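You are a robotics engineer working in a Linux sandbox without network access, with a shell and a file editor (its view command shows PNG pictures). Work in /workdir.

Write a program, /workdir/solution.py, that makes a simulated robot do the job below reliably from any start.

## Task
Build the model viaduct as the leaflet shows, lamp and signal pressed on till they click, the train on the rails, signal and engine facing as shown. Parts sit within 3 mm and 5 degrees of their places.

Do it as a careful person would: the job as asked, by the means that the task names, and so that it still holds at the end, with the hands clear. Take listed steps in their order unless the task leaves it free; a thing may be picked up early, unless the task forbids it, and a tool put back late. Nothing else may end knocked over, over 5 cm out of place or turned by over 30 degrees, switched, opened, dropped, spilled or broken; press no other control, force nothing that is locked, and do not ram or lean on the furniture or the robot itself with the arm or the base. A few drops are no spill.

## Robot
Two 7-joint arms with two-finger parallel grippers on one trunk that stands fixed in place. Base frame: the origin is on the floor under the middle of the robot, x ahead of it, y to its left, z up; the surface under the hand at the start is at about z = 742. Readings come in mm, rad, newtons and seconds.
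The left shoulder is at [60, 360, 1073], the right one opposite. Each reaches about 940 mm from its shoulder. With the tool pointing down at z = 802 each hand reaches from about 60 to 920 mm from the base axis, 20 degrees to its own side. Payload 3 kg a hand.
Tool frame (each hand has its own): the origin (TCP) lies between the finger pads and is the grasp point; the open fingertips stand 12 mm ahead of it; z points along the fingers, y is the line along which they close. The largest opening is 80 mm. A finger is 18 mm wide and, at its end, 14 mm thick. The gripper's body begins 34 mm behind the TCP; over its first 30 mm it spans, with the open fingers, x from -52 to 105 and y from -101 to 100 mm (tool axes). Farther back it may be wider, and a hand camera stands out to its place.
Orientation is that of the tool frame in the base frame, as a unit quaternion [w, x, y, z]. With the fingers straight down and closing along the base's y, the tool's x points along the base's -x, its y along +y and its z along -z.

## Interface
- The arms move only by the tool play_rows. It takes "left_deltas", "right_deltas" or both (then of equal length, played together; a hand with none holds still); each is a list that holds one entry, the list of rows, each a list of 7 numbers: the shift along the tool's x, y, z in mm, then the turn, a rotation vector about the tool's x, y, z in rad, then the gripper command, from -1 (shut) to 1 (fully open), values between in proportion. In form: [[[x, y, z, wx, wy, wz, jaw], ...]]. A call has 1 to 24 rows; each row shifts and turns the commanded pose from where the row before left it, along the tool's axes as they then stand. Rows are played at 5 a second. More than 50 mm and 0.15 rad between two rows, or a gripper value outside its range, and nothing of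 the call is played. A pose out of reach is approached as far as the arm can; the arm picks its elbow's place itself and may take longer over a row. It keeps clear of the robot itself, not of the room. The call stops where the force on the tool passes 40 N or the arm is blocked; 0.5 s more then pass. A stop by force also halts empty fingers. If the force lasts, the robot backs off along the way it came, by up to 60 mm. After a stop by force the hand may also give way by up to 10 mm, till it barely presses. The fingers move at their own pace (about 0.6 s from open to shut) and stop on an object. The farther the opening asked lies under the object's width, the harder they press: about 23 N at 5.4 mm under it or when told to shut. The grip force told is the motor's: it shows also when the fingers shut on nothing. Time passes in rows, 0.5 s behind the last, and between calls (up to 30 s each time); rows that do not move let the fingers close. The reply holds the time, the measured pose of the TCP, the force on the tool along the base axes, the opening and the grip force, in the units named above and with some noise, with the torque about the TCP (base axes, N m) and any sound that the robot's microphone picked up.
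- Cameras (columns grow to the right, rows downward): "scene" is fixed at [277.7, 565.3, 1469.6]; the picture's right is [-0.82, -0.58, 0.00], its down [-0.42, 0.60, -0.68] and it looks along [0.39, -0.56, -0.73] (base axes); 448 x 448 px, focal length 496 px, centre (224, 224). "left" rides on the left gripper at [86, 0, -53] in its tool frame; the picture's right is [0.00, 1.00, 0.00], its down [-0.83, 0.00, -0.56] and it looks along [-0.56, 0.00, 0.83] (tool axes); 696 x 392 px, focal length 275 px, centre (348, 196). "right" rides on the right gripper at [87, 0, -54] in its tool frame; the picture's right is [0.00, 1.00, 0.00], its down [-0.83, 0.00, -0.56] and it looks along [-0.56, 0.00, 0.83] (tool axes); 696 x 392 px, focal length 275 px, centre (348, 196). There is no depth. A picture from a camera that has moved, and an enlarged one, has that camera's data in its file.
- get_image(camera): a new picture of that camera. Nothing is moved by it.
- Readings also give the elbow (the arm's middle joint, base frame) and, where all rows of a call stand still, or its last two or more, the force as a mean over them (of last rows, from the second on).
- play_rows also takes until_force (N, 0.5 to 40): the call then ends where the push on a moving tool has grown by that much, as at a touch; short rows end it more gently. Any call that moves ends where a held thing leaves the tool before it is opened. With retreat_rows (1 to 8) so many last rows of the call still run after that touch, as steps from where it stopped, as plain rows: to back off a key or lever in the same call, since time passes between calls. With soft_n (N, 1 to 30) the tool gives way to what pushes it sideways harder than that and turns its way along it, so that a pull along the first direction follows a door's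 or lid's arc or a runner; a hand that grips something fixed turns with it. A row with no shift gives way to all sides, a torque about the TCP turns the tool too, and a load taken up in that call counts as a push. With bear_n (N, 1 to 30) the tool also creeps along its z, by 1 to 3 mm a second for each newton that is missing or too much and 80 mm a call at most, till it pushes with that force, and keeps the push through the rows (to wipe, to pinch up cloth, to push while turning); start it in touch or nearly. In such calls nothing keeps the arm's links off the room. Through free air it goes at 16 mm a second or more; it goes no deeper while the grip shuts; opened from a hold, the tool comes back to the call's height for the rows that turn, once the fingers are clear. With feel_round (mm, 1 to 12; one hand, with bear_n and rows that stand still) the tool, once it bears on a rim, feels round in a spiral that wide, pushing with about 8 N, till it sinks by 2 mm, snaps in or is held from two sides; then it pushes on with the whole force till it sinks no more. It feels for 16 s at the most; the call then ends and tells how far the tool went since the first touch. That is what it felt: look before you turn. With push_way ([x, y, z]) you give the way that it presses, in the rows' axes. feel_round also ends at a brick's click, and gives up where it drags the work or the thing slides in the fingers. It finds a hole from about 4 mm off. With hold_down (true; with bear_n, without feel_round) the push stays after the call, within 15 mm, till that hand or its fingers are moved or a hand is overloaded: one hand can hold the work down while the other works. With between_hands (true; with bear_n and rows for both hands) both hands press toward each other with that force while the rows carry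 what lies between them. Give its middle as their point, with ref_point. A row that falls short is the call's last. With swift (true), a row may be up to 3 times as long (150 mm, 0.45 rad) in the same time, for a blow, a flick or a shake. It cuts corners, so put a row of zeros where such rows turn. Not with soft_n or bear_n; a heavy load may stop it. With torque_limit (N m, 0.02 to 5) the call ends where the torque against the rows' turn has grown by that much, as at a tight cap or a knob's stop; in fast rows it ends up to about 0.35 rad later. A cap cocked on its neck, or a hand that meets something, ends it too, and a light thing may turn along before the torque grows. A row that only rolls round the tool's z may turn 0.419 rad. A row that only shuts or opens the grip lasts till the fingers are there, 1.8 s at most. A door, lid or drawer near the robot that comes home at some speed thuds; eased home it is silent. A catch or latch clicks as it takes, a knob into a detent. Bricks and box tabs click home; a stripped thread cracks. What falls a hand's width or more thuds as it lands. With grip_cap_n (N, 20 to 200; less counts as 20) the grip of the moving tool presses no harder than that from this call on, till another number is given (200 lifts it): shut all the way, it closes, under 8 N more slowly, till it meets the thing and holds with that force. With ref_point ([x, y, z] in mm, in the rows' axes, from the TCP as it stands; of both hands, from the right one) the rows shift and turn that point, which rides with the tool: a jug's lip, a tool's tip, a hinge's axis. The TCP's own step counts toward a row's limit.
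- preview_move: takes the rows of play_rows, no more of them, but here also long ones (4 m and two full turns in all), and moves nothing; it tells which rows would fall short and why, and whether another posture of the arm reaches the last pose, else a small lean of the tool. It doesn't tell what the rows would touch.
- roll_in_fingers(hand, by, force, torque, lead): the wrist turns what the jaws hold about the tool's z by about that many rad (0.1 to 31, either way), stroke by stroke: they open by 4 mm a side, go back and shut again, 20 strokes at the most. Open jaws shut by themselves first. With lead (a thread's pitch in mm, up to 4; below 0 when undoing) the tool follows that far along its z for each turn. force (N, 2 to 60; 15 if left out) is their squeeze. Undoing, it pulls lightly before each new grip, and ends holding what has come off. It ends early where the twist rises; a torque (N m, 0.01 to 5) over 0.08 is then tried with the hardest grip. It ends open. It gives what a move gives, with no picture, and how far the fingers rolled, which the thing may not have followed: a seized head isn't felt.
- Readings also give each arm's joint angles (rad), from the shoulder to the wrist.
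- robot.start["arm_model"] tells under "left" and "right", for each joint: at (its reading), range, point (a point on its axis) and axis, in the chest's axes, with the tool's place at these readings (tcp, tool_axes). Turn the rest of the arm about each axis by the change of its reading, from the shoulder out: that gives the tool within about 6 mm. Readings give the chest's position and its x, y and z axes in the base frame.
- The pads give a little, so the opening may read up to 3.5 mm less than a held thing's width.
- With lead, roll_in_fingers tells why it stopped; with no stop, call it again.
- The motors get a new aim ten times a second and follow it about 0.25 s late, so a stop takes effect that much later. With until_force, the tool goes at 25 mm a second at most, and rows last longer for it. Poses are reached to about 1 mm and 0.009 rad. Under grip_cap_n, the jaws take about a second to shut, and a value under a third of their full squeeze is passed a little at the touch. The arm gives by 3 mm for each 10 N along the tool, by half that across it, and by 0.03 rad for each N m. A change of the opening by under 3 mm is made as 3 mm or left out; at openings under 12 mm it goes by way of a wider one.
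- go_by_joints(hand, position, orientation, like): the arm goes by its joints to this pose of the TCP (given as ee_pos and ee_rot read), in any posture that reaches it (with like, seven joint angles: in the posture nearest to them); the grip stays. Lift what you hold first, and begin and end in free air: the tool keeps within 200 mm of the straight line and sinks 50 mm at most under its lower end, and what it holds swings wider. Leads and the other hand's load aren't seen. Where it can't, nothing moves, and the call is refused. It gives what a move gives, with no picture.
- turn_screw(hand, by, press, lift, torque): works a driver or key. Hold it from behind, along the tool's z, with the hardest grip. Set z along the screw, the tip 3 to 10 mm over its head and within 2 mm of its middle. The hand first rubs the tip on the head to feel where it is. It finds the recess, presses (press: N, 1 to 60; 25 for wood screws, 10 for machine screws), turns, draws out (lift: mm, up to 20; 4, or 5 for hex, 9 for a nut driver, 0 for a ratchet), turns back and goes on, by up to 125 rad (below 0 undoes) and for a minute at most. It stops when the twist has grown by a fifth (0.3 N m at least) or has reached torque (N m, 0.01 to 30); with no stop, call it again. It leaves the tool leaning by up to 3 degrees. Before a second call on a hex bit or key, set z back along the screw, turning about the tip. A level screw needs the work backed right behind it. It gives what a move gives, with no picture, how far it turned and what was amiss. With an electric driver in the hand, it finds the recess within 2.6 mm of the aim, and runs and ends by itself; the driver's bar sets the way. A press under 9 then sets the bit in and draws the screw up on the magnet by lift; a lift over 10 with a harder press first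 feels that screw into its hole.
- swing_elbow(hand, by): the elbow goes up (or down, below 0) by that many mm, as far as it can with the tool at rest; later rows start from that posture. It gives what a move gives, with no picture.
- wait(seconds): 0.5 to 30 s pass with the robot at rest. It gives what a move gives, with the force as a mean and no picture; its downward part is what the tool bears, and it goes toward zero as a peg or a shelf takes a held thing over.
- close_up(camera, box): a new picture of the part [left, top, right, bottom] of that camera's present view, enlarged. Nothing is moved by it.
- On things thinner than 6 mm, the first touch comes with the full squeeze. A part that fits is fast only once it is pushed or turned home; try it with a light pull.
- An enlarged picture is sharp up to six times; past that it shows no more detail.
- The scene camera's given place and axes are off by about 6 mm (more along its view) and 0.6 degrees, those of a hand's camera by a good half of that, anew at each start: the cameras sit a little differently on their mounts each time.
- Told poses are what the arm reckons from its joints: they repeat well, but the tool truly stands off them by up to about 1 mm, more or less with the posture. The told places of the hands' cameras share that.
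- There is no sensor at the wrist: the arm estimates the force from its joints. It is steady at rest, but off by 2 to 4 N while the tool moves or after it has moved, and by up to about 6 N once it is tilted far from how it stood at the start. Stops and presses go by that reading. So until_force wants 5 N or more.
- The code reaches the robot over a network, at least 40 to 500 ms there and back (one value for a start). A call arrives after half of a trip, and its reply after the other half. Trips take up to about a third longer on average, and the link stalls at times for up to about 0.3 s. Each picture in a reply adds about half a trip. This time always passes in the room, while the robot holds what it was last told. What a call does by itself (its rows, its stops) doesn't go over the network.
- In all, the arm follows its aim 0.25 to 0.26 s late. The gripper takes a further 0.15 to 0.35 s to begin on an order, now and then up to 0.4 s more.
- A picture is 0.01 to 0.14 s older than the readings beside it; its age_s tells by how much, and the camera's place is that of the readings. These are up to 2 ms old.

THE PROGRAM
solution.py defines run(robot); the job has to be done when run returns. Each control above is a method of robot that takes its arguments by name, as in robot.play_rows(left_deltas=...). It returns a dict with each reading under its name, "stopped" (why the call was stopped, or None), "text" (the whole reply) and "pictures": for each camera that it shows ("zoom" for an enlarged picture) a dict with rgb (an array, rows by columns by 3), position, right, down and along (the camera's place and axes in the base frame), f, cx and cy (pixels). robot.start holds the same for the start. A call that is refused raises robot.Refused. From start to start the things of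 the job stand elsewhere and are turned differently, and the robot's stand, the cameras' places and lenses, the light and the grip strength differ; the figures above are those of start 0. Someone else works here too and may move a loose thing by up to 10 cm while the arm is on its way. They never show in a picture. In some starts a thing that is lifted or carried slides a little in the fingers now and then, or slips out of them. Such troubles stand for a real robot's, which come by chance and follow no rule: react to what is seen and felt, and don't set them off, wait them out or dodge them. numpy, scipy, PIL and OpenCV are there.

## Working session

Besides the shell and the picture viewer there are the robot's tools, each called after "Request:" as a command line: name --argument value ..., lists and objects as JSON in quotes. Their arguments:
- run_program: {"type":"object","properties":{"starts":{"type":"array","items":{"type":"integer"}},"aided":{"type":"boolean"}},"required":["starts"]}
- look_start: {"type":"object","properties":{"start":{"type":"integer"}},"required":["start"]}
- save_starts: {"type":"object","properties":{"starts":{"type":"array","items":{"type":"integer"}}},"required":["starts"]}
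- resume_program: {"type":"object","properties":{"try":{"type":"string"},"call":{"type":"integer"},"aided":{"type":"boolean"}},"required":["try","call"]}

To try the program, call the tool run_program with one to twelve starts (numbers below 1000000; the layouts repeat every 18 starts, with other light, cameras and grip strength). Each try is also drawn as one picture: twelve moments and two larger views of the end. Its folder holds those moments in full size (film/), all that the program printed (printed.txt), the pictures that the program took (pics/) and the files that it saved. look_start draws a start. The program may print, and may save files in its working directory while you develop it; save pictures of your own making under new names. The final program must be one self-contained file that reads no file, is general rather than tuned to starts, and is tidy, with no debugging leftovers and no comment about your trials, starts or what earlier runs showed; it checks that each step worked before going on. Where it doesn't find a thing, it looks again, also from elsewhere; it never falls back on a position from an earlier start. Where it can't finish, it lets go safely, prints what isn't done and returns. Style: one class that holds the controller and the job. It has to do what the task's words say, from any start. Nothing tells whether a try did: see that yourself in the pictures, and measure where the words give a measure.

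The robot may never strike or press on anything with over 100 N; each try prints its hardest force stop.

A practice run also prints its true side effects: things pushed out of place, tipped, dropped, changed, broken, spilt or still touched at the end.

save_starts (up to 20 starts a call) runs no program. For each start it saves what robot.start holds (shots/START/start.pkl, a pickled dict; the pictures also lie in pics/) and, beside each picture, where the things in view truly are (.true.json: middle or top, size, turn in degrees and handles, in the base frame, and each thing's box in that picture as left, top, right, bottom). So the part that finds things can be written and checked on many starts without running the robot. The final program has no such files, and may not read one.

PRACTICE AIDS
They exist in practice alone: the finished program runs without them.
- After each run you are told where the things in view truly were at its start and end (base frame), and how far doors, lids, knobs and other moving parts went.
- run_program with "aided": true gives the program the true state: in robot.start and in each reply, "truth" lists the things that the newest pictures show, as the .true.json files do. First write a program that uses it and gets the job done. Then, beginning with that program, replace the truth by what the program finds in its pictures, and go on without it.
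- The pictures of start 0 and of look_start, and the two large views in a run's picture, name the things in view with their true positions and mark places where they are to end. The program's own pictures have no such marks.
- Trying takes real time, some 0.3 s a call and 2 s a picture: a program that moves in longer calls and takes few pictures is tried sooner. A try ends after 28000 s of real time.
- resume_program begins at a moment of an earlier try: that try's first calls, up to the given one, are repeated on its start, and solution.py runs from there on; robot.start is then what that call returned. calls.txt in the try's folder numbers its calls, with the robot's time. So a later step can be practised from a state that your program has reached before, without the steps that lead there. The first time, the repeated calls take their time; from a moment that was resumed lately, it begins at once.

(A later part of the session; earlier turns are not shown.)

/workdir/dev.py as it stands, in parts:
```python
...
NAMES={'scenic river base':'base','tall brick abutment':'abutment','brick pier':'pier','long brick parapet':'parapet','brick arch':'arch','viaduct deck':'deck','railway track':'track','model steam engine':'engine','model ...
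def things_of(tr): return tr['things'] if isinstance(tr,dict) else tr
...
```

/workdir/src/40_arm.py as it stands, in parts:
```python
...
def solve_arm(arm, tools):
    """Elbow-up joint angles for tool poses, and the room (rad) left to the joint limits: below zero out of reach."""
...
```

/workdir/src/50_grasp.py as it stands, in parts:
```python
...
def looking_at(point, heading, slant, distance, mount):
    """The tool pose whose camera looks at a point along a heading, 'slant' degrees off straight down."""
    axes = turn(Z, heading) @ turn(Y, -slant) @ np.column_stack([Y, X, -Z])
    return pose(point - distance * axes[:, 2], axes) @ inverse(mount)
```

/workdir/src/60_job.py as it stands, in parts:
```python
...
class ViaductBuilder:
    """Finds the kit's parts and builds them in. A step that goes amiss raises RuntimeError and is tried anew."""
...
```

```bash
cd /workdir; cat src/60_job.py
```

```text
# ---------------------------------------------------------------- the controller and the job

HANDS = ('left', 'right')
SIDE = {'left': 1, 'right': -1}
BENCH = (340, -620, 1040, 620)
SURE = 0.3
REGRASP_COST = 9.0


class ViaductBuilder:
    """Finds the kit's parts and builds them in. A step that goes amiss raises RuntimeError and is tried anew."""

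    def __init__(self, robot):
        self.robot = robot
        self.reading = start = robot.start
        self.kit = make_kit()
        chest = pose(start['chest position'], np.array(start['chest axes']).T)
        self.arms = {hand: make_arm(start['arm_model'][hand], chest) for hand in HANDS}
        self.aim = {hand: self.tool(hand) for hand in HANDS}
        self.opening = dict.fromkeys(HANDS, 80.0)
        self.mount = {hand: inverse(self.tool(hand)) @ told_camera(start['pictures'][hand]) for hand in HANDS}
        self.mount_error = {hand: pose() for hand in HANDS}
        self.parked = dict.fromkeys(HANDS, False)
        self.load = {}
        self.mat = None
        self.fixtures = np.zeros((0, 3))
        self.base = SimpleNamespace(kind=self.kit['base'], frame=None, slot=None)
        self.parts = [SimpleNamespace(kind=self.kit[name], frame=None, slot=None, early_moves=0) for name, _, _ in STEPS]
        self.slots = [SimpleNamespace(number=number, kind=self.kit[name], place=pose(at, turn(Z, heading)), part=None)
                      for number, (name, at, heading) in enumerate(STEPS)]

    # ------------------------------------------------------------ what stands where

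    def things(self, but=()):
        """The base and the parts that stand somewhere known, as (shape, pose) pairs."""
        held = [load.part for load in self.load.values()]
        return [(thing.kind, thing.frame) for thing in (self.base, *self.parts)
                if thing.frame is not None and not any(thing is other for other in (*but, *held))]

    def cloud(self, but=()):
        return np.vstack([self.fixtures, *(apply(frame, kind.skin) for kind, frame in self.things(but))])

    def built(self):
        return [slot for slot in self.slots if slot.part]

    def move_model(self, frame):
        self.base.frame = frame
        for slot in self.built():
            slot.part.frame = frame @ slot.place

    # ------------------------------------------------------------ moving

    def tool(self, hand):
        w, x, y, z = self.reading[hand + '_ee_rot']
        return pose(self.reading[hand + '_ee_pos'], Rotation.from_quat([x, y, z, w]).as_matrix())

    def gap(self, hand):
        return self.reading[hand + '_finger_gap']

    def play(self, hand, poses, **options):
        """Moves the tool through the poses, a row each; gives the reason if it was stopped on the way."""
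        self.parked[hand] = False
        for first in range(0, len(poses), 24):
            rows = []
            for target in poses[first:first + 24]:
                step = inverse(self.aim[hand]) @ target
                rows.append([*step[:3, 3].tolist(), *rotation_between(pose(), step).tolist(), self.opening[hand] / 40 - 1])
                self.aim[hand] = target
            self.reading = self.robot.play_rows(**{hand + '_deltas': [rows]}, **options)
            note_play(self, hand, rows, options) #D
            stopped = self.reading['stopped']
            tool = self.tool(hand)
            if np.linalg.norm(tool[:3, 3] - self.aim[hand][:3, 3]) > 6 or angle_between(tool, self.aim[hand]) > 3:
                stopped = stopped or 'the arm fell short'
            if stopped:
                self.aim[hand] = tool
            self.check_load(hand)
            if stopped:
                return stopped
        return None

    def check_load(self, hand):
        load = self.load.get(hand)
        if load and self.gap(hand) < max(1.0, load.width - 12):
            del self.load[hand]
            load.part.frame = self.tool(hand) @ load.offset
            self.lose(load.part)
            raise RuntimeError(f'the {load.part.kind.name} slipped out of the fingers')

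    def move(self, hand, target, step=40.0):
        """Goes straight to a pose."""
        stopped = self.play(hand, line(self.aim[hand], target, step))
        if stopped:
            raise RuntimeError(stopped)

    def feel_toward(self, hand, target, force, step):
        """Goes straight toward a pose till the push grows by the force; tells how many mm it ended above it."""
        self.play(hand, line(self.aim[hand], target, step), until_force=force)
        return self.tool(hand)[2, 3] - target[2, 3]

    def set_jaws(self, hand, opening):
        self.opening[hand] = opening
        self.play(hand, [self.aim[hand]])

    def way_to(self, hand, target):
        carried = [(HAND_BODY, pose()), (fingers(round(max(self.gap(hand), self.opening[hand]))), pose())]
        if hand in self.load:
            carried.append((self.load[hand].part.kind, self.load[hand].offset))
        arm, cloud = self.arms[hand], self.cloud()
        way = find_way(arm, self.aim[hand], target, carried, cloud)
        if way is None and solve_arm(arm, [target])[1][0] > 0:
            midway = pose((520, 200 * SIDE[hand], 960), turn(Y, 180))
            legs = [find_way(arm, a, b, carried, cloud) for a, b in ((self.aim[hand], midway), (midway, target))]
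            way = None if None in legs else legs[0] + legs[1]
        return way

    def go(self, hand, target):
        """Goes to a pose over whatever is in the way, with the other hand out of the way."""
        self.park(HANDS[1 - HANDS.index(hand)])
        self.travel(hand, target)

    def travel(self, hand, target):
        way = self.way_to(hand, target)
        if way is None:
            raise RuntimeError('there is no clear way for the hand')
        stopped = self.play(hand, way)
        if stopped:
            raise RuntimeError(stopped)

    def park(self, hand):
        if not self.parked[hand]:
            self.travel(hand, pose((380, 480 * SIDE[hand], 1060), turn(Y, 180)))
            self.parked[hand] = True

    # ------------------------------------------------------------ looking

    def look(self, hand, points=None, zoom=1.0):
        """A picture from a hand's camera: its middle enlarged by the zoom, or enlarged to just show the points."""
        full = self.robot.start['pictures'][hand]
        size = np.array(full['rgb'].shape[1::-1], float)
        middle = size / 2
        if points is not None:
            camera = self.tool(hand) @ self.mount[hand] @ self.mount_error[hand]
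            pixels = project(SimpleNamespace(camera=camera, f=full['f'], centre=middle), points)[0].clip(0, size)
            zoom = np.clip(min(size / (np.ptp(pixels, axis=0) + 50)), 1, 3.5)
            middle = ((pixels.min(0) + pixels.max(0)) / 2).clip(size / 2 / zoom, size - size / 2 / zoom)
        if zoom > 1.1:
            frame = np.r_[middle - size / 2 / zoom, middle + size / 2 / zoom].clip(0, np.r_[size, size])
            picture = self.robot.close_up(camera=hand, box=frame.tolist())['pictures']['zoom']
        else:
            picture = self.robot.get_image(camera=hand)['pictures'][hand]
        camera = told_camera(picture)
        held = self.load.get(hand)
        gap = held.width if held else self.gap(hand)
        view = make_view(picture, camera @ self.mount_error[hand], camera @ inverse(self.mount[hand]), gap)
        note_view(self, hand, view, picture, gap) #D
        return view

    def views_from(self, hand, spots, zoom):
        """Pictures from those of the spots (point, heading, slant, distance) that the hand can get to."""
        views = []
        for point, heading, slant, distance in spots:
            target = looking_at(point, heading, slant, distance, self.mount[hand])
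            self.park(HANDS[1 - HANDS.index(hand)])
            if self.way_to(hand, target) is not None:
                self.travel(hand, target)
                views.append(self.look(hand, zoom=zoom))
        return views

    def find_bench(self):
        """Finds the mat and, roughly, the base."""
        for hand, x, y in (('left', 680, 0), ('right', 720, 0), ('left', 620, 120), ('right', 620, -120)):
            views = self.views_from(hand, [((x, y, TABLE_Z), 0, 18, 440)], 1)
            layer = cache(partial(plan_layer, views, BENCH))
            found = search(views, layer, BENCH, self.base.kind, self.base.kind.rests[:1], [], count=2)
            self.mat = find_mat(layer, BENCH)
            sureness, _, frame = max(found, key=lambda item: item[0], default=(0, None, None))
            note('bench', sureness, self.mat, frame) #D
            if sureness > 0.2 and self.mat is not None:
                self.base.frame = frame
                self.fixtures = find_leaflets(layer, BENCH, self.mat)
                return
        raise RuntimeError('the base is nowhere to be seen')

    def calibrate_camera(self, hand):
        """Learns how the hand's camera sits on its mount from four looks at the base; gives those pictures."""
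        side = SIDE[hand]
        for swing in (0, 20, -20):
            spots = [(self.base.frame[:3, 3], side * heading + swing, slant, distance)
                     for heading, slant, distance in ((0, 34, 330), (-70, 34, 300), (-20, 15, 280), (50, 45, 290))]
            views = self.views_from(hand, spots, 1.6)
            error, frame, misfit = calibrate(views, self.base.kind, self.base.frame)
            note('calibrate', hand, len(views), error[:3, 3], misfit, frame) #D
            if misfit < 1:
                self.mount_error[hand] = error
                for view in views:
                    view.camera = view.camera @ error
                self.base.frame = right_way_round(views, self.base.kind, frame)
                return views
            self.find_bench()
        raise RuntimeError('the base cannot be measured')

    def sweep(self, hand, swing=0):
        """Pictures of the hand's half of the mat: the near row from the robot's side, the far row from above."""
        near, right, far, left = self.mat
        ys = (right + left) / 2 + SIDE[hand] * np.array([0.04, 0.25, 0.46]) * (left - right)
        spots = [((near + 55, y, TABLE_Z), swing, 14, 400) for y in ys]
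        spots += [((far - 45, y, TABLE_Z), swing, 14 + max(0, far - 800) / 7, 420) for y in ys[::-1]]
        return self.views_from(hand, spots, 1.7)

    def survey(self):
        self.find_bench()
        slanted, above = [], []
        for hand in HANDS:
            slanted += self.calibrate_camera(hand)
            above += self.sweep(hand)
        layer = cache(partial(plan_layer, above, BENCH))
        self.mat = find_mat(layer, BENCH)
        leaflets = find_leaflets(layer, BENCH, self.mat)
        self.fixtures = leaflets
        self.find_lost(above + slanted, layer, BENCH, usual=True)
        self.find_lost(above + slanted, layer, BENCH)
        self.fixtures = np.vstack([leaflets, find_strangers(above, self.things(), self.mat)])
        note_world(self) #D

    def lose(self, part):
        """Notes that a part is not where it was thought to be."""
        part.last_seen = part.frame[:3, 3]
        part.frame = None
        if part.slot:
            part.slot.part = part.slot = None

    def find_lost(self, views, layer, area, usual=False):
        """Searches the pictures for the parts whose place is unknown, lying in their usual way or in any."""
        for large in (True, False):
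            lost = [part for part in self.parts if part.frame is None and (part.kind.name in ('deck', 'arch', 'track')) == large]
            found = []
            for name in {part.kind.name for part in lost}:
                kind = self.kit[name]
                rests = [rest for rest in kind.rests if not usual or (rest[2, 2] > 0.9) != (name in POSTS)]
                found += search(views, layer, area, kind, rests, self.things(), count=2 + sum(part.kind is kind for part in lost))
            for sureness, kind, frame in sorted(found, key=lambda item: -item[0]):
                part = next((part for part in lost if part.kind is kind and part.frame is None), None)
                if part and sureness > SURE and not overlaps(kind, frame, self.things()):
                    part.frame = settle_lengthwise(best_views(views, frame[:3, 3], 4), kind, frame, self.things())[0]
                    note('found', kind.name, sureness, part.frame) #D

    def measure_loose(self, hand, part):
        """Takes a close look at a part that lies about; tells by how many mm it was elsewhere than thought."""
        kind, others = part.kind, self.things([part])
        view = self.look(hand, apply(part.frame, kind.corners))
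        frame, sureness = settle_lengthwise([view], kind, part.frame, others, loose=3)
        note_fit('loose', view, kind, frame, sureness, part.frame) #D
        if sureness < SURE:
            self.lose(part)
            raise RuntimeError(f'the {kind.name} is not where it was')
        moved = np.abs(apply(frame, kind.corners) - apply(part.frame, kind.corners)).max()
        part.frame = frame
        return moved

    def measure_load(self, hand, view):
        """Updates how the held part sits in the fingers."""
        load = self.load[hand]
        kind, thought = load.part.kind, view.tool @ load.offset
        frame, sureness = max((fit_in_hand(view, kind, thought, [], reach) for reach in (2.5, 7)), key=lambda item: item[1])
        note_fit('load', view, kind, frame, sureness, thought) #D
        if sureness < SURE:
            raise RuntimeError(f'the {kind.name} has shifted in the fingers')
        load.offset = inverse(view.tool) @ frame

    def measure_model(self, views, slot, but=()):
        """Updates the model's pose; gives the slot's pose as told by the parts next to it."""
        members = [(self.base.kind, pose())] + [(other.kind, other.place) for other in self.built() if other is not slot]
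        others = self.things([self.base, *(other.part for other in self.built()), *but])
        whole = assembly(members)
        frame = slide_to_edges(views, whole, self.base.frame, others, level_moves(whole, 4), 4)
        frame, support, _ = snap_to_edges(views, whole, frame, others, stiffness_of((3, 3, 1.5), (0.3, 0.3, 2)), spreads=(1.2, 0.6))
        if support < 0.45:
            note_fit('model', views[-1], whole, frame, support, self.base.frame) #D
            raise RuntimeError('the model is not where it was')
        self.move_model(frame)
        near = [place[2, 3] + form.high[2] > slot.place[2, 3] - 25 for form, place in members]
        others += [(form, frame @ place) for (form, place), close in zip(members, near) if not close]
        supports = assembly([member for member, close in zip(members, near) if close])
        site, support, _ = snap_to_edges(views, supports, frame, others, stiffness_of((0.7, 0.7, 0.5), (0.3, 0.3, 0.5)), spreads=(0.6, 0.3, 0.2))
        note_fit('site', views[-1], supports, site, support, frame) #D
        return site @ slot.place

    # ------------------------------------------------------------ planning

    def cloud_at_turn(self, slot, part):
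        """What will stand about the part when the slot's turn has come."""
        earlier = [other for other in self.slots[:slot.number] if not other.part]
        used = [other for other in self.parts if not other.slot and other.kind is not slot.kind
                and any(other.kind is step.kind for step in earlier)]
        return np.vstack([self.cloud([part, *used]), *(apply(self.base.frame @ step.place, step.kind.skin) for step in earlier)])

    def free_spots(self, kind, cloud):
        """Level spots, on the mat or before it, with much room about them, the best first."""
        near, right, far, left = self.mat
        spots = [np.array([x, y, TABLE_Z - 2 * (x < near)]) for x in np.arange(near - 115, far - 40, 25) for y in range(-330, 331, 30)
                 if (abs(x - near) > kind.radius or kind.radius > 70) and right + 40 < y < left - 40 - kind.radius and 375 < x < 720]
        cloud = cloud[::5]

        def worth(spot):
            room = (np.linalg.norm(cloud[:, :2] - spot[:2], axis=1) - 0.9 * (cloud[:, 2] - TABLE_Z).clip(0, 80)).min()
            return min(room, 50 + kind.radius) - 0.12 * np.linalg.norm(spot[:2] - (520, 0))

        chosen = []
        for spot in sorted(spots, key=worth, reverse=True):
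            if all(np.linalg.norm(spot - other) > 90 for other in chosen):
                chosen.append(spot)
        return chosen[:3]

    def plan(self, part, slot, spot=None, early=False):
        """The best next move of a part toward a slot, by way of the spot if need be; an early move ends at the spot."""
        kind, arms = part.kind, list(self.arms.values())
        now, later = self.cloud([part]), self.cloud_at_turn(slot, part)
        grasps = grasps_of(kind, part.frame)
        own = np.array([grasp.cost for grasp in grasps])
        take = grasp_costs(arms, kind, part.frame, grasps, now) + own
        if not np.isfinite(take.min()):
            return None
        twins = kind.symmetry if kind.name != 'lamp' else [pose()]
        ends = [self.base.frame @ slot.place @ twin for twin in twins]
        unfit = [0 if grasp.from_top or kind.name not in POSTS else np.inf for grasp in grasps]
        leave = np.array([1.5 * grasp_costs(arms, kind, end, grasps, later) + unfit for end in ends])
        if spot is not None:
            cloud = np.vstack([now, later]) if early else now
            stages = stages_at(spot, kind, part.frame, cloud)
            between = np.array([grasp_costs(arms, kind, stage, grasps, cloud) for stage in stages]).reshape(-1, *take.shape)
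            direct = leave
            for _ in range(3):
                onward = (between + own + np.minimum(leave.min(0), 4 * REGRASP_COST)).min((1, 2), keepdims=True)
                leave = np.concatenate([direct, between + onward + REGRASP_COST])
            ends += stages
        leave[:early * len(twins)] = np.inf
        total = leave + take
        end, hand, grasp = np.unravel_index(total.argmin(), total.shape)
        if not np.isfinite(total.min()):
            return None
        return SimpleNamespace(cost=total.min(), part=part, slot=slot, early=early, hand=HANDS[hand], grasp=grasps[grasp],
                               end=ends[end], twin=twins[end] if end < len(twins) else None)

    def best_plan(self, parts, slot, early=False):
        """The cheapest next move of any of the parts toward the slot; None if none of them can be taken."""
        plans = [] if early else list(filter(None, (self.plan(part, slot) for part in parts)))
        for part in parts:
            if not plans or min(plan.cost for plan in plans) > REGRASP_COST + 5:
                for spot in self.free_spots(part.kind, np.vstack([self.cloud([part]), self.cloud_at_turn(slot, part)])):
                    plans += filter(None, [self.plan(part, slot, spot, early)])
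                    if plans and plans[-1].cost < REGRASP_COST * (3.5 if slot.kind.name in POSTS else 2.2):
                        break
        return min(plans, key=lambda plan: plan.cost, default=None)

    def cheapest_take(self, part, cloud):
        grasps = grasps_of(part.kind, part.frame)
        return (grasp_costs(list(self.arms.values()), part.kind, part.frame, grasps, cloud) + [grasp.cost for grasp in grasps]).min()

    def loose(self, kind=None):
        return [part for part in self.parts if not part.slot and part.frame is not None and (kind is None or part.kind is kind)]

    def last_slot_for(self, part):
        return [slot for slot in self.slots if slot.kind is part.kind and not slot.part][-1]

    def next_move(self, slot):
        """First any part that the growing model would shut in, else the slot's own part, else one that lies in its way."""
        for part in self.loose():
            own = self.last_slot_for(part)
            if own.kind is not slot.kind and part.early_moves < 3 and np.linalg.norm(part.frame[:2, 3] - self.base.frame[:2, 3]) < 330:
                later = self.cheapest_take(part, self.cloud_at_turn(own, part))
                if later > 6 and self.cheapest_take(part, self.cloud([part])) < later - 2:
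                    plan = self.best_plan([part], own, early=True)
                    if plan:
                        return plan
        parts = self.loose(slot.kind)
        plan = self.best_plan(parts, slot)
        neighbours = sorted((np.linalg.norm(other.frame[:2, 3] - part.frame[:2, 3]) - other.kind.radius, i)
                            for part in parts for i, other in enumerate(self.loose()) if other is not part)
        for distance, i in neighbours:
            if plan is None and distance < 130 and self.loose()[i].early_moves < 3:
                plan = self.best_plan([self.loose()[i]], self.last_slot_for(self.loose()[i]), early=True)
        if plan is None:
            raise RuntimeError(f'there is no way to take the {slot.kind.name} to its place')
        return plan

    # ------------------------------------------------------------ handling

    def take(self, plan):
        """Goes over the part, looks again, and grips and lifts it; gives the plan as it then stands."""
        part = plan.part
        for _ in range(4):
            note_plan(plan) #D
            hand, grasp = plan.hand, plan.grasp
            if abs(self.opening[hand] - grasp.opening) > 1:
                self.set_jaws(hand, grasp.opening)
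            self.go(hand, shifted(part.frame @ grasp.frame, 50 * Z))
            if self.measure_loose(hand, part) < 5:
                break
            plan = self.best_plan([part], plan.slot, plan.early)
            if plan is None:
                raise RuntimeError(f'the {part.kind.name} cannot be taken where it now lies')
        else:
            raise RuntimeError(f'the {part.kind.name} does not keep still')
        target = part.frame @ grasp.frame
        self.move(hand, shifted(target, 32 * Z))
        if self.feel_toward(hand, target, 7, 4) > 1.5:
            raise RuntimeError(f'the fingers met something on their way to the {part.kind.name}')
        self.set_jaws(hand, 0)
        if abs(self.gap(hand) + 1 - grasp.width) > 3.5:
            raise RuntimeError(f'the fingers missed the {part.kind.name}')
        if part.slot:
            part.slot.part = part.slot = None
        self.load[hand] = SimpleNamespace(part=part, width=grasp.width, opening=grasp.opening, offset=inverse(self.tool(hand)) @ part.frame)
        self.move(hand, shifted(target, 25 * Z), 8)
        return plan

    def look_at_load(self, hand, around=()):
        """Measures the held part; gives the picture, in which that part now counts as blocking the view."""
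        load = self.load[hand]
        view = self.look(hand, np.vstack([apply(self.tool(hand) @ load.offset, load.part.kind.corners), *around]))
        self.measure_load(hand, view)
        view.blockers.append((load.part.kind, view.tool @ load.offset))
        return view

    def release(self, hand):
        load = self.load.pop(hand)
        load.part.frame = self.tool(hand) @ load.offset
        self.set_jaws(hand, load.opening)
        self.move(hand, shifted(self.tool(hand), 45 * Z), 12)

    def set_down(self, hand, frame):
        """Leaves the held part on the table."""
        load = self.load[hand]
        self.go(hand, shifted(frame @ inverse(load.offset), 25 * Z))
        self.look_at_load(hand)
        target = frame @ inverse(load.offset)
        self.move(hand, shifted(target, 8 * Z))
        self.feel_toward(hand, shifted(target, -1 * Z), 5, 1.5)
        self.release(hand)

    def line_up(self, hand, slot, twin, views):
        """Brings the held part just over its slot; gives the tool's pose that seats it."""
        load = self.load[hand]
        goal = self.measure_model(views, slot) @ twin
        for _ in range(4):
            target = goal @ inverse(load.offset)
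            self.move(hand, shifted(target, 22 * Z))
            self.move(hand, shifted(target, 11 * Z), 6)
            view = self.look_at_load(hand, [apply(goal, slot.kind.corners) + spread for spread in 25 * np.r_[[X, Y, -X, -Y, -Z]]])
            goal = self.measure_model([views[0], view], slot) @ twin
            if slot.kind.name == 'lamp':
                goal = upright_like(goal, view.tool @ load.offset)
            corrected = goal @ inverse(view.tool @ load.offset) @ self.aim[hand]
            miss = np.abs(apply(shifted(goal, 11 * Z), slot.kind.corners) - apply(view.tool @ load.offset, slot.kind.corners)).max()
            note('miss', miss) #D
            if miss < 2:
                return corrected
        raise RuntimeError(f'the {slot.kind.name} will not line up')

    def build_in(self, hand, slot, twin):
        """Carries the held part to its slot, seats it and lets go."""
        load = self.load[hand]
        over = shifted(self.base.frame @ slot.place @ twin @ inverse(load.offset), 30 * Z)
        beside = [shifted(over, side * 55 * over[:3, 1]) for side in (1, -1)]
        beside.sort(key=lambda tool: np.linalg.norm(tool[:2, 3] - (60, 360 * SIDE[hand])))
        self.go(hand, next((tool for tool in beside if self.way_to(hand, tool)), over))
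        views = [self.look_at_load(hand, [apply(self.base.frame @ slot.place, 1.5 * slot.kind.corners) - 40 * Z])]
        self.go(hand, shifted(self.base.frame @ slot.place @ twin @ inverse(load.offset), 30 * Z))
        for _ in range(3):
            target = self.line_up(hand, slot, twin, views)
            self.move(hand, shifted(target, 8.5 * Z))
            if slot.kind.name in POSTS:
                seated = self.press_on(hand, target)
            else:
                seated = self.feel_toward(hand, shifted(target, -1 * Z), 7, 1.2) < 2.6
            if seated:
                break
            self.move(hand, shifted(self.aim[hand], 8 * Z), 6)
        else:
            raise RuntimeError(f'the {slot.kind.name} does not go in')
        self.release(hand)
        self.check_built_in(hand, slot, load.part)

    def press_on(self, hand, target):
        """Presses a post on to its stud; tells whether it clicked."""
        self.feel_toward(hand, shifted(target, -12 * Z), 35, 1.2)
        return 'click' in self.reading['text']

    def check_built_in(self, hand, slot, part):
        kind = slot.kind
        view = self.look(hand, apply(part.frame, 1.6 * kind.corners - 0.6 * kind.centre))
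        view.blockers.append((kind, part.frame))
        goal = self.measure_model([view], slot, [part])
        view.blockers.pop()
        frame, sureness = settle([view], kind, part.frame, self.things([part]), 2.5, loose=3)
        miss = min(np.abs(apply(frame, kind.corners) - apply(goal @ twin, kind.corners)).max() for twin in kind.symmetry)
        note_fit(f'built miss={miss:.1f}', view, kind, frame, sureness, goal) #D
        part.frame = frame
        if sureness < SURE:
            self.lose(part)
        if sureness < SURE or miss > 2.2:
            raise RuntimeError(f'the {kind.name} does not sit right')
        slot.part, part.slot, part.frame = part, slot, self.base.frame @ slot.place

    # ------------------------------------------------------------ the job

    def advance(self, slot):
        """Moves a part into the slot, or a stage nearer to it."""
        plan = self.take(self.next_move(slot))
        plan.part.early_moves += plan.early
        if plan.twin is None:
            self.set_down(plan.hand, plan.end)
        else:
            self.build_in(plan.hand, slot, plan.twin)

    def run(self):
        self.survey()
        for slot in self.slots:
            for _ in range(9):
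                if not slot.part:
                    self.advance(slot)
        for hand in HANDS:
            self.park(hand)


def run(robot):
    ViaductBuilder(robot).run()
```

```bash
cd /workdir; cat debug.py build.py dev.py sheet.py; cat d7.py d12.py t_plan.py; ls runs runs/008_start1 runs/008_start1/*/ | head -80
```

```text
# ---- dev only
import pickle, time, traceback
_LOG = open('log.txt', 'w', buffering=1); _REC = []; _T0 = time.time(); _N = [0, 0]
np.set_printoptions(legacy='1.25', suppress=True, precision=1, linewidth=200)
def _f(x):
    if isinstance(x, np.ndarray) and x.shape == (4, 4):
        return f'<{x[0,3]:.1f},{x[1,3]:.1f},{x[2,3]:.1f} yaw{np.degrees(np.arctan2(x[1,0],x[0,0])):.1f} tilt{np.degrees(np.arccos(np.clip(x[2,2],-1,1))):.1f}>'
    if isinstance(x, (float, np.floating)): return f'{x:.2f}'
    return str(x)
def note(*a): print(f'[{time.time()-_T0:.0f}s c{_N[1]}]', *map(_f, a), file=_LOG)
def note_play(self, hand, rows, options):
    r = self.reading; t = self.tool(hand); extra = [l for l in r['text'].split('\n') if not l.startswith(('left_', 'right_', 'time', 'chest', 'truth'))]
    note(' play', hand[0], len(rows), options or '', f"t={r['time']:.0f}", t[:3, 3], 'err', t[:3, 3] - self.aim[hand][:3, 3], angle_between(t, self.aim[hand]), 'F', r[hand + '_force'], 'gap', self.gap(hand), r['stopped'] or '', ' | '.join(extra)[:300])
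def note_view(self, hand, view, picture, gap):
    view.number = _N[0]; _N[0] += 1
    _REC.append(dict(what='view', n=view.number, call=_N[1], hand=hand, jpg=cv2.imencode('.png', picture['rgb'])[1], f=view.f, cx=picture['cx'], cy=picture['cy'], view=view, tool=view.tool, gap=gap, truth=_TRUTH[0]))
def note_fit(what, view, form, frame, sure, prior):
    name = getattr(form, 'name', 'asm'); d = apply(frame, form.centre) - apply(prior, form.centre)
    note(what, f'v{view.number}', name, float(sure), frame, 'd', d, np.degrees(rotation_between(prior, frame)))
    _REC.append(dict(what=what, n=view.number, name=name, members=[(m.name, p) for m, p in form.members], frame=frame, prior=prior, sure=sure, blockers=[(b.name, p) for b, p in view.blockers[1:]]))
def note_world(self):
    note('world', self.mat, [p.kind.name for p in self.parts if p.frame is None])
    _REC.append(dict(what='world', mat=self.mat, fixtures=self.fixtures, base=self.base.frame, parts=[(p.kind.name, p.frame) for p in self.parts]))
def note_plan(p):
    t = p.part.frame @ p.grasp.frame; e = p.end @ p.grasp.frame
    lean = lambda t: round(float(np.degrees(np.arccos(np.clip(-t[2, 2], -1, 1)))))
    note('PLAN', p.part.kind.name, p.hand, 'cost', p.cost, 'w', p.grasp.width, 'lean', lean(t), lean(e), 'from', p.part.frame, 'to', 'slot' if p.twin is not None else p.end)
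_TRUTH = [None]
class _Robot:
    def __init__(s, r): s._r = r; s.start = r.start; s.Refused = r.Refused
    def __getattr__(s, name):
        def call(**k):
            _N[1] += 1; out = getattr(s._r, name)(**k); _TRUTH[0] = out.get('truth'); return out
        return call
_run = run
def run(robot):
    try: _run(_Robot(robot))
    except Exception:
        note(traceback.format_exc()); print('CRASH', traceback.format_exc()[-300:])
    finally:
        for r in _REC:
            if 'view' in r: r['camera'] = r.pop('view').camera
        pickle.dump(_REC, open('rec.pkl', 'wb'))
import glob,sys,re
parts=[open(f).read().rstrip('\n') for f in sorted(glob.glob('/workdir/src/*.py'))]
s='\n\n\n'.join(parts)+'\n'
if 'final' in sys.argv: s=''.join(l for l in s.splitlines(True) if not l.rstrip().endswith('#D'))
else: s+='\n\n'+open('/workdir/debug.py').read()
compile(s,'solution.py','exec'); open('/workdir/solution.py','w').write(s); print(len(s.splitlines()),'lines')
import pickle,sys,json,time,glob,os
for f in sorted(glob.glob('/workdir/src/*.py')): exec(compile(open(f).read(),f,'exec'))
from PIL import Image
from sheet import sheet
np.set_printoptions(legacy='1.25',suppress=True,precision=2,linewidth=170)
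def mkview(p,fix=np.eye(4)):
    R=np.array([p['right'],p['down'],p['along']]).T; U,_,V=np.linalg.svd(R)
    return SimpleNamespace(camera=pose(p['position'],U@V)@fix,f=p['f'],centre=np.array([p['cx'],p['cy']])-.5,rgb=p['rgb'],
        image=np.log(p['rgb'].astype(np.float32)+25),blockers=[])
def overlay(v,form,T,others=(),img=None,col=(0,255,255)):
    img=v.rgb.copy() if img is None else img
    t=trace_edges(v,form,T,list(others),1,0.3)
    if t is None: return img
    P=apply(T,form.edges.points[t.index]);H=form.edges.half[t.index]@T[:3,:3].T*0.6
    for a,b in zip(project(v,P-H)[0],project(v,P+H)[0]):
        cv2.line(img,tuple(np.rint(a*16).astype(int)),tuple(np.rint(b*16).astype(int)),col,1,cv2.LINE_AA,4)
    return img
NAMES={'scenic river base':'base','tall brick abutment':'abutment','brick pier':'pier','long brick parapet':'parapet','brick arch':'arch','viaduct deck':'deck','railway track':'track','model steam engine':'engine','model coal wagon':'wagon','model lineside hut':'hut','model lamp post':'lamp','model railway signal':'signal'}
def things_of(tr): return tr['things'] if isinstance(tr,dict) else tr
MOUNT=pose((86,0,-53),np.array([[0,1,0],[-.8273,0,-.5617],[-.5617,0,.8273]]).T)
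def realview(p,M=np.eye(4),gap=80):
    cam=told_camera(p); v=make_view(p,cam@M,cam@inverse(MOUNT),gap); v.rgb=p['rgb']; return v
def note(*a,**k): pass
note_play=note_view=note_fit=note_world=note_plan=note
def load_rec(run):
    R=pickle.load(open(glob.glob(f'/workdir/runs/{run}*/rec.pkl')[0],'rb')); return R
def rec_view(R,n):
    r=[r for r in R if r['what']=='view' and r['n']==n][0]; rgb=cv2.imdecode(r['jpg'],1)
    v=make_view(dict(rgb=rgb,f=r['f'],cx=r['cx'],cy=r['cy']),r['camera'],r['tool'],r['gap']); v.rgb=rgb; v.truth=r['truth']; return v
def yawof(T): return np.degrees(np.arctan2(T[1,0],T[0,0]))
import pickle,sys,numpy as np,cv2
from PIL import Image
def sheet(P,names,cols,out,crop=None,flip=True,scale=1):
    ims=[]
    for n in names:
        a=P[n]['rgb'] if isinstance(P[n],dict) else P[n]
        a=np.ascontiguousarray(a[::-1,::-1] if flip else a).copy()
        if crop: a=np.ascontiguousarray(a[:,crop[0]:crop[1]])
        if scale!=1: a=cv2.resize(a,None,fx=scale,fy=scale,interpolation=cv2.INTER_AREA)
        cv2.putText(a,str(n),(4,14),0,0.5,(255,255,0),1)
        ims.append(a)
    while len(ims)%cols: ims.append(np.zeros_like(ims[0]))
    Image.fromarray(np.vstack([np.hstack(ims[i:i+cols]) for i in range(0,len(ims),cols)])).save(out)
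from dev import *
K=make_kit(); cal=pickle.load(open('cal.pkl','rb'))[0]
COUNT=dict(base=1,deck=1,track=1,arch=3,abutment=2,pier=2,parapet=2,engine=1,wagon=1,signal=1,lamp=1,hut=1)
for s in map(int,sys.argv[1:] or [0]):
    P=pickle.load(open(f'runs/007_start{s}/pics.pkl','rb')); t0=time.time()
    views=[realview(P[f'{c}_{h}{i}'],cal[s,h]) for h in('left','right') for c,n in (('s',6),('c',4)) for i in range(n)]
    area=(380,-600,1040,600); layer=cache(partial(plan_layer,views[:6]+views[10:16],area)); known=[]; tr=things_of(P['start']['truth']); out={}
    mat=find_mat(layer,area)
    for group in (['base'],['deck','arch','track'],['abutment','pier','parapet','engine','wagon','signal','lamp','hut']):
      res=[]
      for name in group:
        k=K[name]; rests=[r for r in k.rests if (abs(r[2,2])<.5 if name in('lamp','signal') else r[2,2]>.9)]
        res+=search(views,layer,area,k,rests,known,count=COUNT[name]+2)
      for sc,k,T in sorted(res,key=lambda r:-r[0]):
            if overlaps(k,T,known): continue
            name=k.name; got=out.setdefault(name,[]); n=COUNT[name]
            c=apply(T,k.centre); d=min([np.linalg.norm(c-t['centre']) for t in tr if NAMES.get(t['name'])==name] or [-1])
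            dy=min([abs((yawof(T)-t['yaw']+180/len(k.symmetry))%(360/len(k.symmetry))-180/len(k.symmetry)) for t in tr if NAMES.get(t['name'])==name] or [-1])
            if len(got)<n: known.append((k,T)); got.append(f'{sc:.2f}'+(f'!d={d:.0f},{dy:.0f}' if d>4 or(dy>3 and name!='lamp') else ''))
            elif len(got)==n: got.append(f'| {sc:.2f}')
    print(s,round(time.time()-t0),'; '.join(n+' '+' '.join(g) for n,g in out.items()),flush=True)
    pickle.dump((mat,find_leaflets(layer,area,mat),[(k.name,T) for k,T in known]),open(f'v/known{s}.pkl','wb'))
from dev import *
import dev
K=make_kit(); R=load_rec('008_start1'); B=pose((620,-82,742),turn(Z,-86))
print(find_mat(cache(partial(plan_layer,[rec_view(R,0)],BENCH)),BENCH))
dev.VERBOSE=True
for ns in (range(1,9),range(9,19)):
    vs=[rec_view(R,n) for n in ns]
    for v in vs: v.camera=v.tool@inverse(pose())@(inverse(v.tool)@v.camera)
    e,f,m=calibrate(vs,K['base'],B,(7,3)); print(e[:3,3],np.degrees(rotation_between(pose(),e)),f[:3,3],yawof(f),m)
dev.VERBOSE=False
for s in (0,1,2,4,9,11,15,16):
    P=pickle.load(open(f'runs/007_start{s}/pics.pkl','rb')); t=things_of(P['start']['truth'])[0]; B=pose((*t['centre'][:2],742),turn(Z,t['yaw']))
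    print(s,t['centre'],t['yaw'],find_mat(cache(partial(plan_layer,[realview(P['wide_left'])],BENCH)),BENCH))
    for h in ('left','right'):
      for use in (4,10):
        vs=[realview(P[f'{c}_{h}{i}']) for c,n in (('c',4),('s',6)) for i in range(n)][:use]
        e,f,m=calibrate(vs,K['base'],B,(14,7,3)); print('  ',h,use,e[:3,3],np.degrees(rotation_between(pose(),e)),f[:2,3],round(yawof(f),2),round(m,2))
from dev import *
def note_plan(p):
    t = p.part.frame @ p.grasp.frame; e = p.end @ p.grasp.frame
    lean = lambda t: round(float(np.degrees(np.arccos(np.clip(-t[2, 2], -1, 1)))))
    OUT.append(f"{p.part.kind.name[:4]}:{p.hand[0]}{p.cost:.0f}/w{p.grasp.width:.0f}/{lean(t)},{lean(e)}{'' if p.twin is not None else '*'+str(p.end[:2,3].round().astype(int))}")
import dev; dev.note_plan=note_plan
for s in map(int,sys.argv[1:]):
    t0=time.time(); OUT=[]
    B=ViaductBuilder(SimpleNamespace(start=pickle.load(open(f'shots/{s}/start.pkl','rb'))))
    mat,_,known=pickle.load(open(f'v/known{s}.pkl','rb')); B.mat=mat
    P=pickle.load(open(f'runs/007_start{s}/pics.pkl','rb')); cal=pickle.load(open('cal.pkl','rb'))[0]
    views=[realview(P[f's_{h}{i}'],cal[s,h]) for h in('left','right') for i in range(6)]
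    B.base.frame=known[0][1]; tr=things_of(P['start']['truth'])
    for n in ('abutment','pier'):
        known=[k for k in known if k[0]!=n]+[(n,pose(np.array(t['centre'])-turn(Z,t['yaw'])@B.kit[n].centre,turn(Z,t['yaw']))) for t in tr if NAMES[t['name']]==n]
    for n,T in known[1:]: next(p for p in B.parts if p.kind.name==n and p.frame is None).frame=T
    st=find_strangers(views,B.things(),mat); B.fixtures=np.vstack([find_leaflets(cache(partial(plan_layer,views,BENCH)),BENCH,mat),st])
    for slot in B.slots:
        for _ in range(9):
            try: p=B.next_move(slot); note_plan(p); p.part.early_moves+=p.early
            except RuntimeError as e: OUT.append('FAIL '+slot.kind.name); p=SimpleNamespace(part=B.loose(slot.kind)[0],end=B.base.frame@slot.place,twin=1)
            p.part.frame=p.end
            if p.twin is not None: p.part.slot=slot; slot.part=p.part; break
    print(s,round(time.time()-t0),' '.join(OUT),flush=True)
runs:
002_start1
003_start0
004_start0
005_start0
006_start0
007_start0
007_start1
007_start11
007_start15
007_start16
007_start2
007_start4
007_start9
008_start1

runs/008_start1:
calls.txt
film
film.png
log.txt
pics
printed.txt
rec.pkl
solution.py

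runs/008_start1/film/:
00_0s.png
01_11s.png
02_27s.png
03_32s.png
04_39s.png
05_53s.png
06_59s.png
07_70s.png
08_102s.png
09_108s.png
10_122s.png
11_123s.png

runs/008_start1/pics/:
000_left.json
000_left.png
000_right.json
000_right.png
000_scene.json
000_scene.png
003_left.json
003_left.png
006_zoom.json
006_zoom.png
008_zoom.json
008_zoom.png
011_zoom.json
011_zoom.png
013_zoom.json
013_zoom.png
016_zoom.json
016_zoom.png
018_zoom.json
018_zoom.png
020_zoom.json
020_zoom.png
023_zoom.json
023_zoom.png
027_zoom.json
027_zoom.png
030_zoom.json
030_zoom.png
032_zoom.json
032_zoom.png
035_zoom.json
035_zoom.png
037_zoom.json
037_zoom.png
040_zoom.json
040_zoom.png
042_zoom.json
042_zoom.png
045_zoom.json
```

View /workdir/start0/pics/000_scene.png

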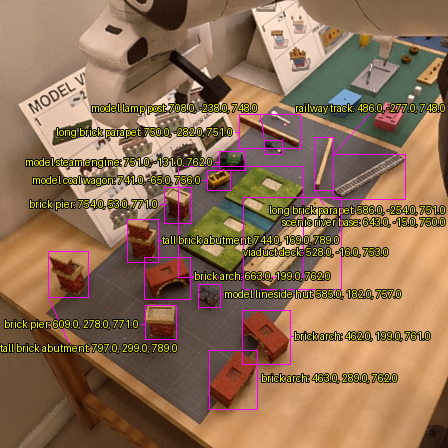

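```bash
cd /workdir; cut -c1-260 runs/008_start1/log.txt | sed 's/joints allow.*//' | head -120
```

```text
[2s c1]  play r 5  t=2 [ 379.5 -480.5 1060.1] err [-0.5 -0.5  0.1] 0.16 F [-0.9, 1.8, -3.1] gap 80.10  right 
[3s c2]  play l 5  t=4 [ 612.5   -0.2 1085.7] err [0.2 0.  0.5] 0.31 F [-1.6, 0.9, 1.5] gap 80.10  left 
[8s c3] bench 0.73 [ 470. -448.  796.  180.] <620.7,-84.9,743.3 yaw-86.6 tilt0.7>
[11s c4]  play l 6  t=12 [522.  -85.2 963.8] err [-0.5 -0.1  0.5] 0.13 F [-0.2, 1.1, 1.1] gap 80.10  left 
[14s c6]  play l 12  t=15 [592.7  -8.8 938. ] err [ 0.1 -0.3 -0.5] 0.28 F [-1.1, -1.2, 0.1] gap 80.10  left 
[16s c8]  play l 9  t=18 [612.2 -82.7 934.2] err [-0.6 -0.4 -0.8] 0.13 F [-0.5, 0.8, 0.4] gap 80.10  left 
[19s c10]  play l 12  t=22 [ 549.8 -169.7  912.1] err [-0.3 -0.3 -0.2] 0.08 F [-1.1, 0.7, -0.3] gap 80.10  left 
[20s c11] calibrate left 4 [4.4 0.3 2.6] 0.28 <620.0,-82.0,742.0 yaw-87.1 tilt0.0>
[22s c12]  play l 10  t=27 [ 490.7 -109.8 1050.3] err [-0.3 -0.7  0.1] 0.38 F [-0.6, -2.0, 0.3] gap 80.10  left 
[24s c14]  play l 5  t=29 [ 491.2   22.7 1049.8] err [ 0.2 -0.1 -0.4] 0.26 F [-0.7, -0.7, 0.8] gap 80.10  left 
[25s c16]  play l 5  t=31 [ 490.7  154.6 1049.9] err [-0.3 -0.  -0.3] 0.26 F [-1.1, -1.0, 0.0] gap 80.10  left 
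[27s c18]  play l 7  t=34 [ 711.8  154.7 1069.7] err [-0.4  0.1  0.1] 0.29 F [-1.3, -0.6, -0.9] gap 80.10  left 
[31s c20]  play l 13  t=39 [ 379.4  480.3 1059.6] err [-0.6  0.3 -0.4] 0.28 F [-0.3, 0.3, -0.4] gap 80.10  left 
[33s c21]  play r 12  t=42 [520.8 -82.8 962.2] err [-0.8 -0.3  0. ] 0.08 F [0.5, -0.6, -2.5] gap 80.10  right 
[35s c23]  play r 12  t=46 [ 591.6 -159.3  937.4] err [-0.9 -0.5  0.1] 0.25 F [0.6, 0.2, -1.5] gap 80.10  right 
[37s c25]  play r 9  t=49 [612. -86. 934.] err [-0.3 -0.7  0.1] 0.36 F [1.9, -1.5, -2.6] gap 80.10  right 
[39s c27]  play r 12  t=53 [548.5   1.7 911.1] err [-0.2 -0.4  0. ] 0.06 F [1.4, -0.8, -2.3] gap 80.10  right 
[41s c28] calibrate right 4 [ 0.7  1.3 -3. ] 0.74 <619.9,-81.6,742.0 yaw-86.1 tilt0.0>
[42s c29]  play r 10  t=57 [ 490.7 -160.2 1050.8] err [-0.3 -0.6  0.4] 0.06 F [1.1, 1.1, -4.2] gap 80.10  right 
[44s c31]  play r 5  t=59 [ 489.9 -292.1 1050.4] err [-1.1 -0.6 -0. ] 0.16 F [0.1, 2.3, -3.2] gap 80.10  right 
[46s c33]  play r 5  t=62 [ 489.7 -424.2 1050.4] err [-1.3 -0.9 -0. ] 0.06 F [1.0, 0.4, -2.4] gap 80.10  right 
[47s c35]  play r 7  t=65 [ 711.6 -423.2 1068.8] err [-0.5  0.1 -1. ] 0.06 F [-0.3, 0.4, -3.5] gap 80.10  right 
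[49s c37]  play r 5  t=67 [ 711.8 -292.1 1069.4] err [-0.3 -0.6 -0.4] 0.19 F [2.3, -1.2, -3.2] gap 80.10  right 
[51s c39]  play r 5  t=70 [ 712.  -159.8 1069.7] err [-0.1 -0.2 -0.1] 0.09 F [0.5, -0.5, -2.9] gap 80.10  right 
[64s c40] found deck 0.66 <463.7,-63.0,741.0 yaw-69.0 tilt0.9>
[65s c40] found track 0.63 <516.0,-327.4,737.2 yaw-85.2 tilt1.1>
[65s c40] found arch 0.57 <587.1,208.7,741.3 yaw93.4 tilt0.3>
[65s c40] found arch 0.56 <474.4,257.7,741.1 yaw-30.0 tilt2.0>
[66s c40] found arch 0.44 <489.4,167.1,742.2 yaw41.0 tilt2.2>
[80s c40] found pier 0.78 <729.2,274.0,742.3 yaw60.9 tilt0.3>
[80s c40] found parapet 0.73 <628.7,-339.0,738.4 yaw94.9 tilt0.5>
[80s c40] found lamp 0.59 <772.4,-393.8,749.2 yaw110.8 tilt94.4>
[80s c40] found engine 0.59 <710.7,-387.7,741.4 yaw-139.1 tilt0.5>
[80s c40] found pier 0.55 <622.9,104.6,742.2 yaw-154.6 tilt1.5>
[80s c40] found hut 0.54 <732.9,36.4,742.1 yaw-22.9 tilt1.1>
[81s c40] found abutment 0.53 <659.9,204.9,741.3 yaw-148.2 tilt1.4>
[81s c40] found abutment 0.49 <732.8,178.2,741.5 yaw-157.2 tilt0.8>
[81s c40] found wagon 0.44 <688.0,-315.4,742.6 yaw10.5 tilt1.0>
[81s c40] found parapet 0.39 <565.0,-339.5,741.4 yaw91.2 tilt1.1>
[85s c40] world [ 470. -440.  794.  310.] ['signal']
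[88s c40] PLAN abutment left cost 0.10 w 13 lean 1 0 from <659.9,204.9,741.3 yaw-148.2 tilt1.4> to slot
[102s c41]  play l 1  t=102 [ 379.4  480.  1059.8] err [-0.6  0.  -0.2] 0.16 F [-1.2, 0.2, -0.3] gap 21.70  left 
[104s c42]  play r 13  t=105 [ 378.7 -480.7 1060.3] err [-1.3 -0.7  0.3] 0.34 F [0.8, 0.9, -2.3] gap 80.10  right 
[106s c43]  play l 12  t=108 [653.5 202.8 876.9] err [-0.6 -1.   0.7] 0.02 F [-1.2, 0.8, 0.1] gap 21.70  left 
[106s c44] loose v19 abutment 0.56 <659.7,207.0,742.2 yaw-148.4 tilt0.2> d [0.5 1.2 0.9] [ 1.1  0.8 -0.2]
[107s c45]  play l 1  t=110 [654.7 204.3 859.3] err [-0.5 -0.1  0.1] 0.34 F [-1.0, 0.5, 0.5] gap 21.70  left 
[108s c46]  play l 11 {'until_force': 7} t=113 [655.1 204.1 826.7] err [-0.1 -0.3 -0.5] 0.34 F [-0.8, 0.5, 1.3] gap 21.70  left 
[109s c47]  play l 1  t=114 [655. 204. 827.] err [-0.2 -0.4 -0.2] 0.34 F [-0.8, 0.9, 0.5] gap 12.90  left 
[111s c48]  play l 6  t=116 [654.5 204.1 852.3] err [-0.7 -0.3  0.1] 0.34 F [-0.3, 0.6, -2.8] gap 12.90  left 
[118s c49]  play l 24  t=122 [607.4  85.5 889.4] err [-0.7 -0.3  0.4] 0.23 F [-1.5, 0.2, -0.2] gap 12.90  left 
[120s c50]  play l 2  t=123 [609.2  82.9 885.4] err [ 1.1 -2.9 19.4] 0.15 F [-10.3, 0.8, 36.2] gap 12.90  left 
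[120s c50] Traceback (most recent call last):
  File "solution.py", line 1652, in run
    try: _run(_Robot(robot))
         ~~~~^^^^^^^^^^^^^^^
  File "solution.py", line 1613, in run
    ViaductBuilder(robot).run()
    ~~~~~~~~~~~~~~~~~~~~~~~~~^^
  File "solution.py", line 1607, in run
    self.advance(slot)
    ~~~~~~~~~~~~^^^^^^
  File "solution.py", line 1600, in advance
    self.build_in(plan.hand, slot, plan.twin)
    ~~~~~~~~~~~~~^^^^^^^^^^^^^^^^^^^^^^^^^^^^
  File "solution.py", line 1552, in build_in
    self.go(hand, next((tool for tool in beside if self.way_to(hand, tool)), over))
    ~~~~~~~^^^^^^^^^^^^^^^^^^^^^^^^^^^^^^^^^^^^^^^^^^^^^^^^^^^^^^^^^^^^^^^^^^^^^^^^
  File "solution.py", line 1205, in go
    self.travel(hand, target)
    ~~~~~~~~~~~^^^^^^^^^^^^^^
  File "solution.py", line 1213, in travel
    raise RuntimeError(stopped)
RuntimeError: the arm fell short
```

```bash
cd /workdir; cat > t_far.py <<'E'
from dev import *
S=pickle.load(open('shots/0/start.pkl','rb')); B=ViaductBuilder(SimpleNamespace(start=S))
print(B.arms['left'].limits)
for far in (790,860,960):
  for hand,ys in (('left',(-40,120,300)),('right',(-100,-260,-430))):
    for y in ys:
      for slant in (5,):
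        hs=np.arange(-180,180,30)
        T=[looking_at(np.array((far-70,y,742)),h,slant,420,B.mount[hand]) for h in hs]
        _,room,_=solve_arm(B.arms[hand],T)
        print(far,hand,y,slant,[int(h) for h,r in zip(hs,room) if r>0.05])
for s in range(18):
    t=json.load(open(glob.glob(f'shots/{s}/pics/*scene.true.json')[0])); th=things_of(t)
    xs=[x['centre'][0] for x in th if x['name'] in NAMES]; ys=[x['centre'][1] for x in th if x['name'] in NAMES]
    print(s,min(xs),max(xs),min(ys),max(ys))
E
export OMP_NUM_THREADS=1 OPENBLAS_NUM_THREADS=1; python t_far.py
```

```text
[[-2.86  2.86]
 [-1.73  1.73]
 [-2.86  2.86]
 [ 0.1   3.04]
 [-2.86  2.86]
 [-0.58  3.12]
 [-3.65  2.08]]
790 left -40 5 [-180, -150, -120, 60, 90, 150]
790 left 120 5 [-180, -150, -120, -90, 60, 90, 150]
790 left 300 5 [-180, -150, -120, -90, -60, 30, 60, 90, 120]
790 right -100 5 [-180, -150, -90, -60, 90, 120, 150]
790 right -260 5 [-180, -120, -90, -60, -30, 60, 90, 120, 150]
790 right -430 5 [-180, -120, -90, -60, 30, 60, 90, 120, 150]
860 left -40 5 [-180, -150, 90, 150]
860 left 120 5 [-180, -150, -120, 90, 150]
860 left 300 5 [-180, -150, -120, -90, 90, 120]
860 right -100 5 [-180, -150, -90, 120, 150]
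860 right -260 5 [-180, -120, -90, 90, 120, 150]
860 right -430 5 [-180, -120, -90, 90, 120, 150]
960 left -40 5 []
960 left 120 5 [-180, 150]
960 left 300 5 [-180, -150, 120]
960 right -100 5 [-180, -150]
960 right -260 5 [-180, -120, 150]
960 right -430 5 [-180, 120, 150]
0 462.0 797.0 -282.0 299.0
1 463.0 781.0 -419.0 275.0
2 559.0 907.0 -338.0 275.0
3 472.0 760.0 -372.0 336.0
4 471.0 773.0 -294.0 457.0
5 458.0 787.0 -360.0 310.0
6 512.0 810.0 -389.0 295.0
7 577.0 843.0 -328.0 403.0
8 516.0 853.0 -406.0 270.0
9 563.0 885.0 -406.0 294.0
10 560.0 913.0 -385.0 295.0
11 511.0 808.0 -295.0 430.0
12 515.0 848.0 -371.0 337.0
13 515.0 804.0 -315.0 399.0
14 577.0 880.0 -437.0 238.0
15 504.0 808.0 -354.0 273.0
16 479.0 747.0 -401.0 291.0
17 472.0 809.0 -447.0 216.0
```

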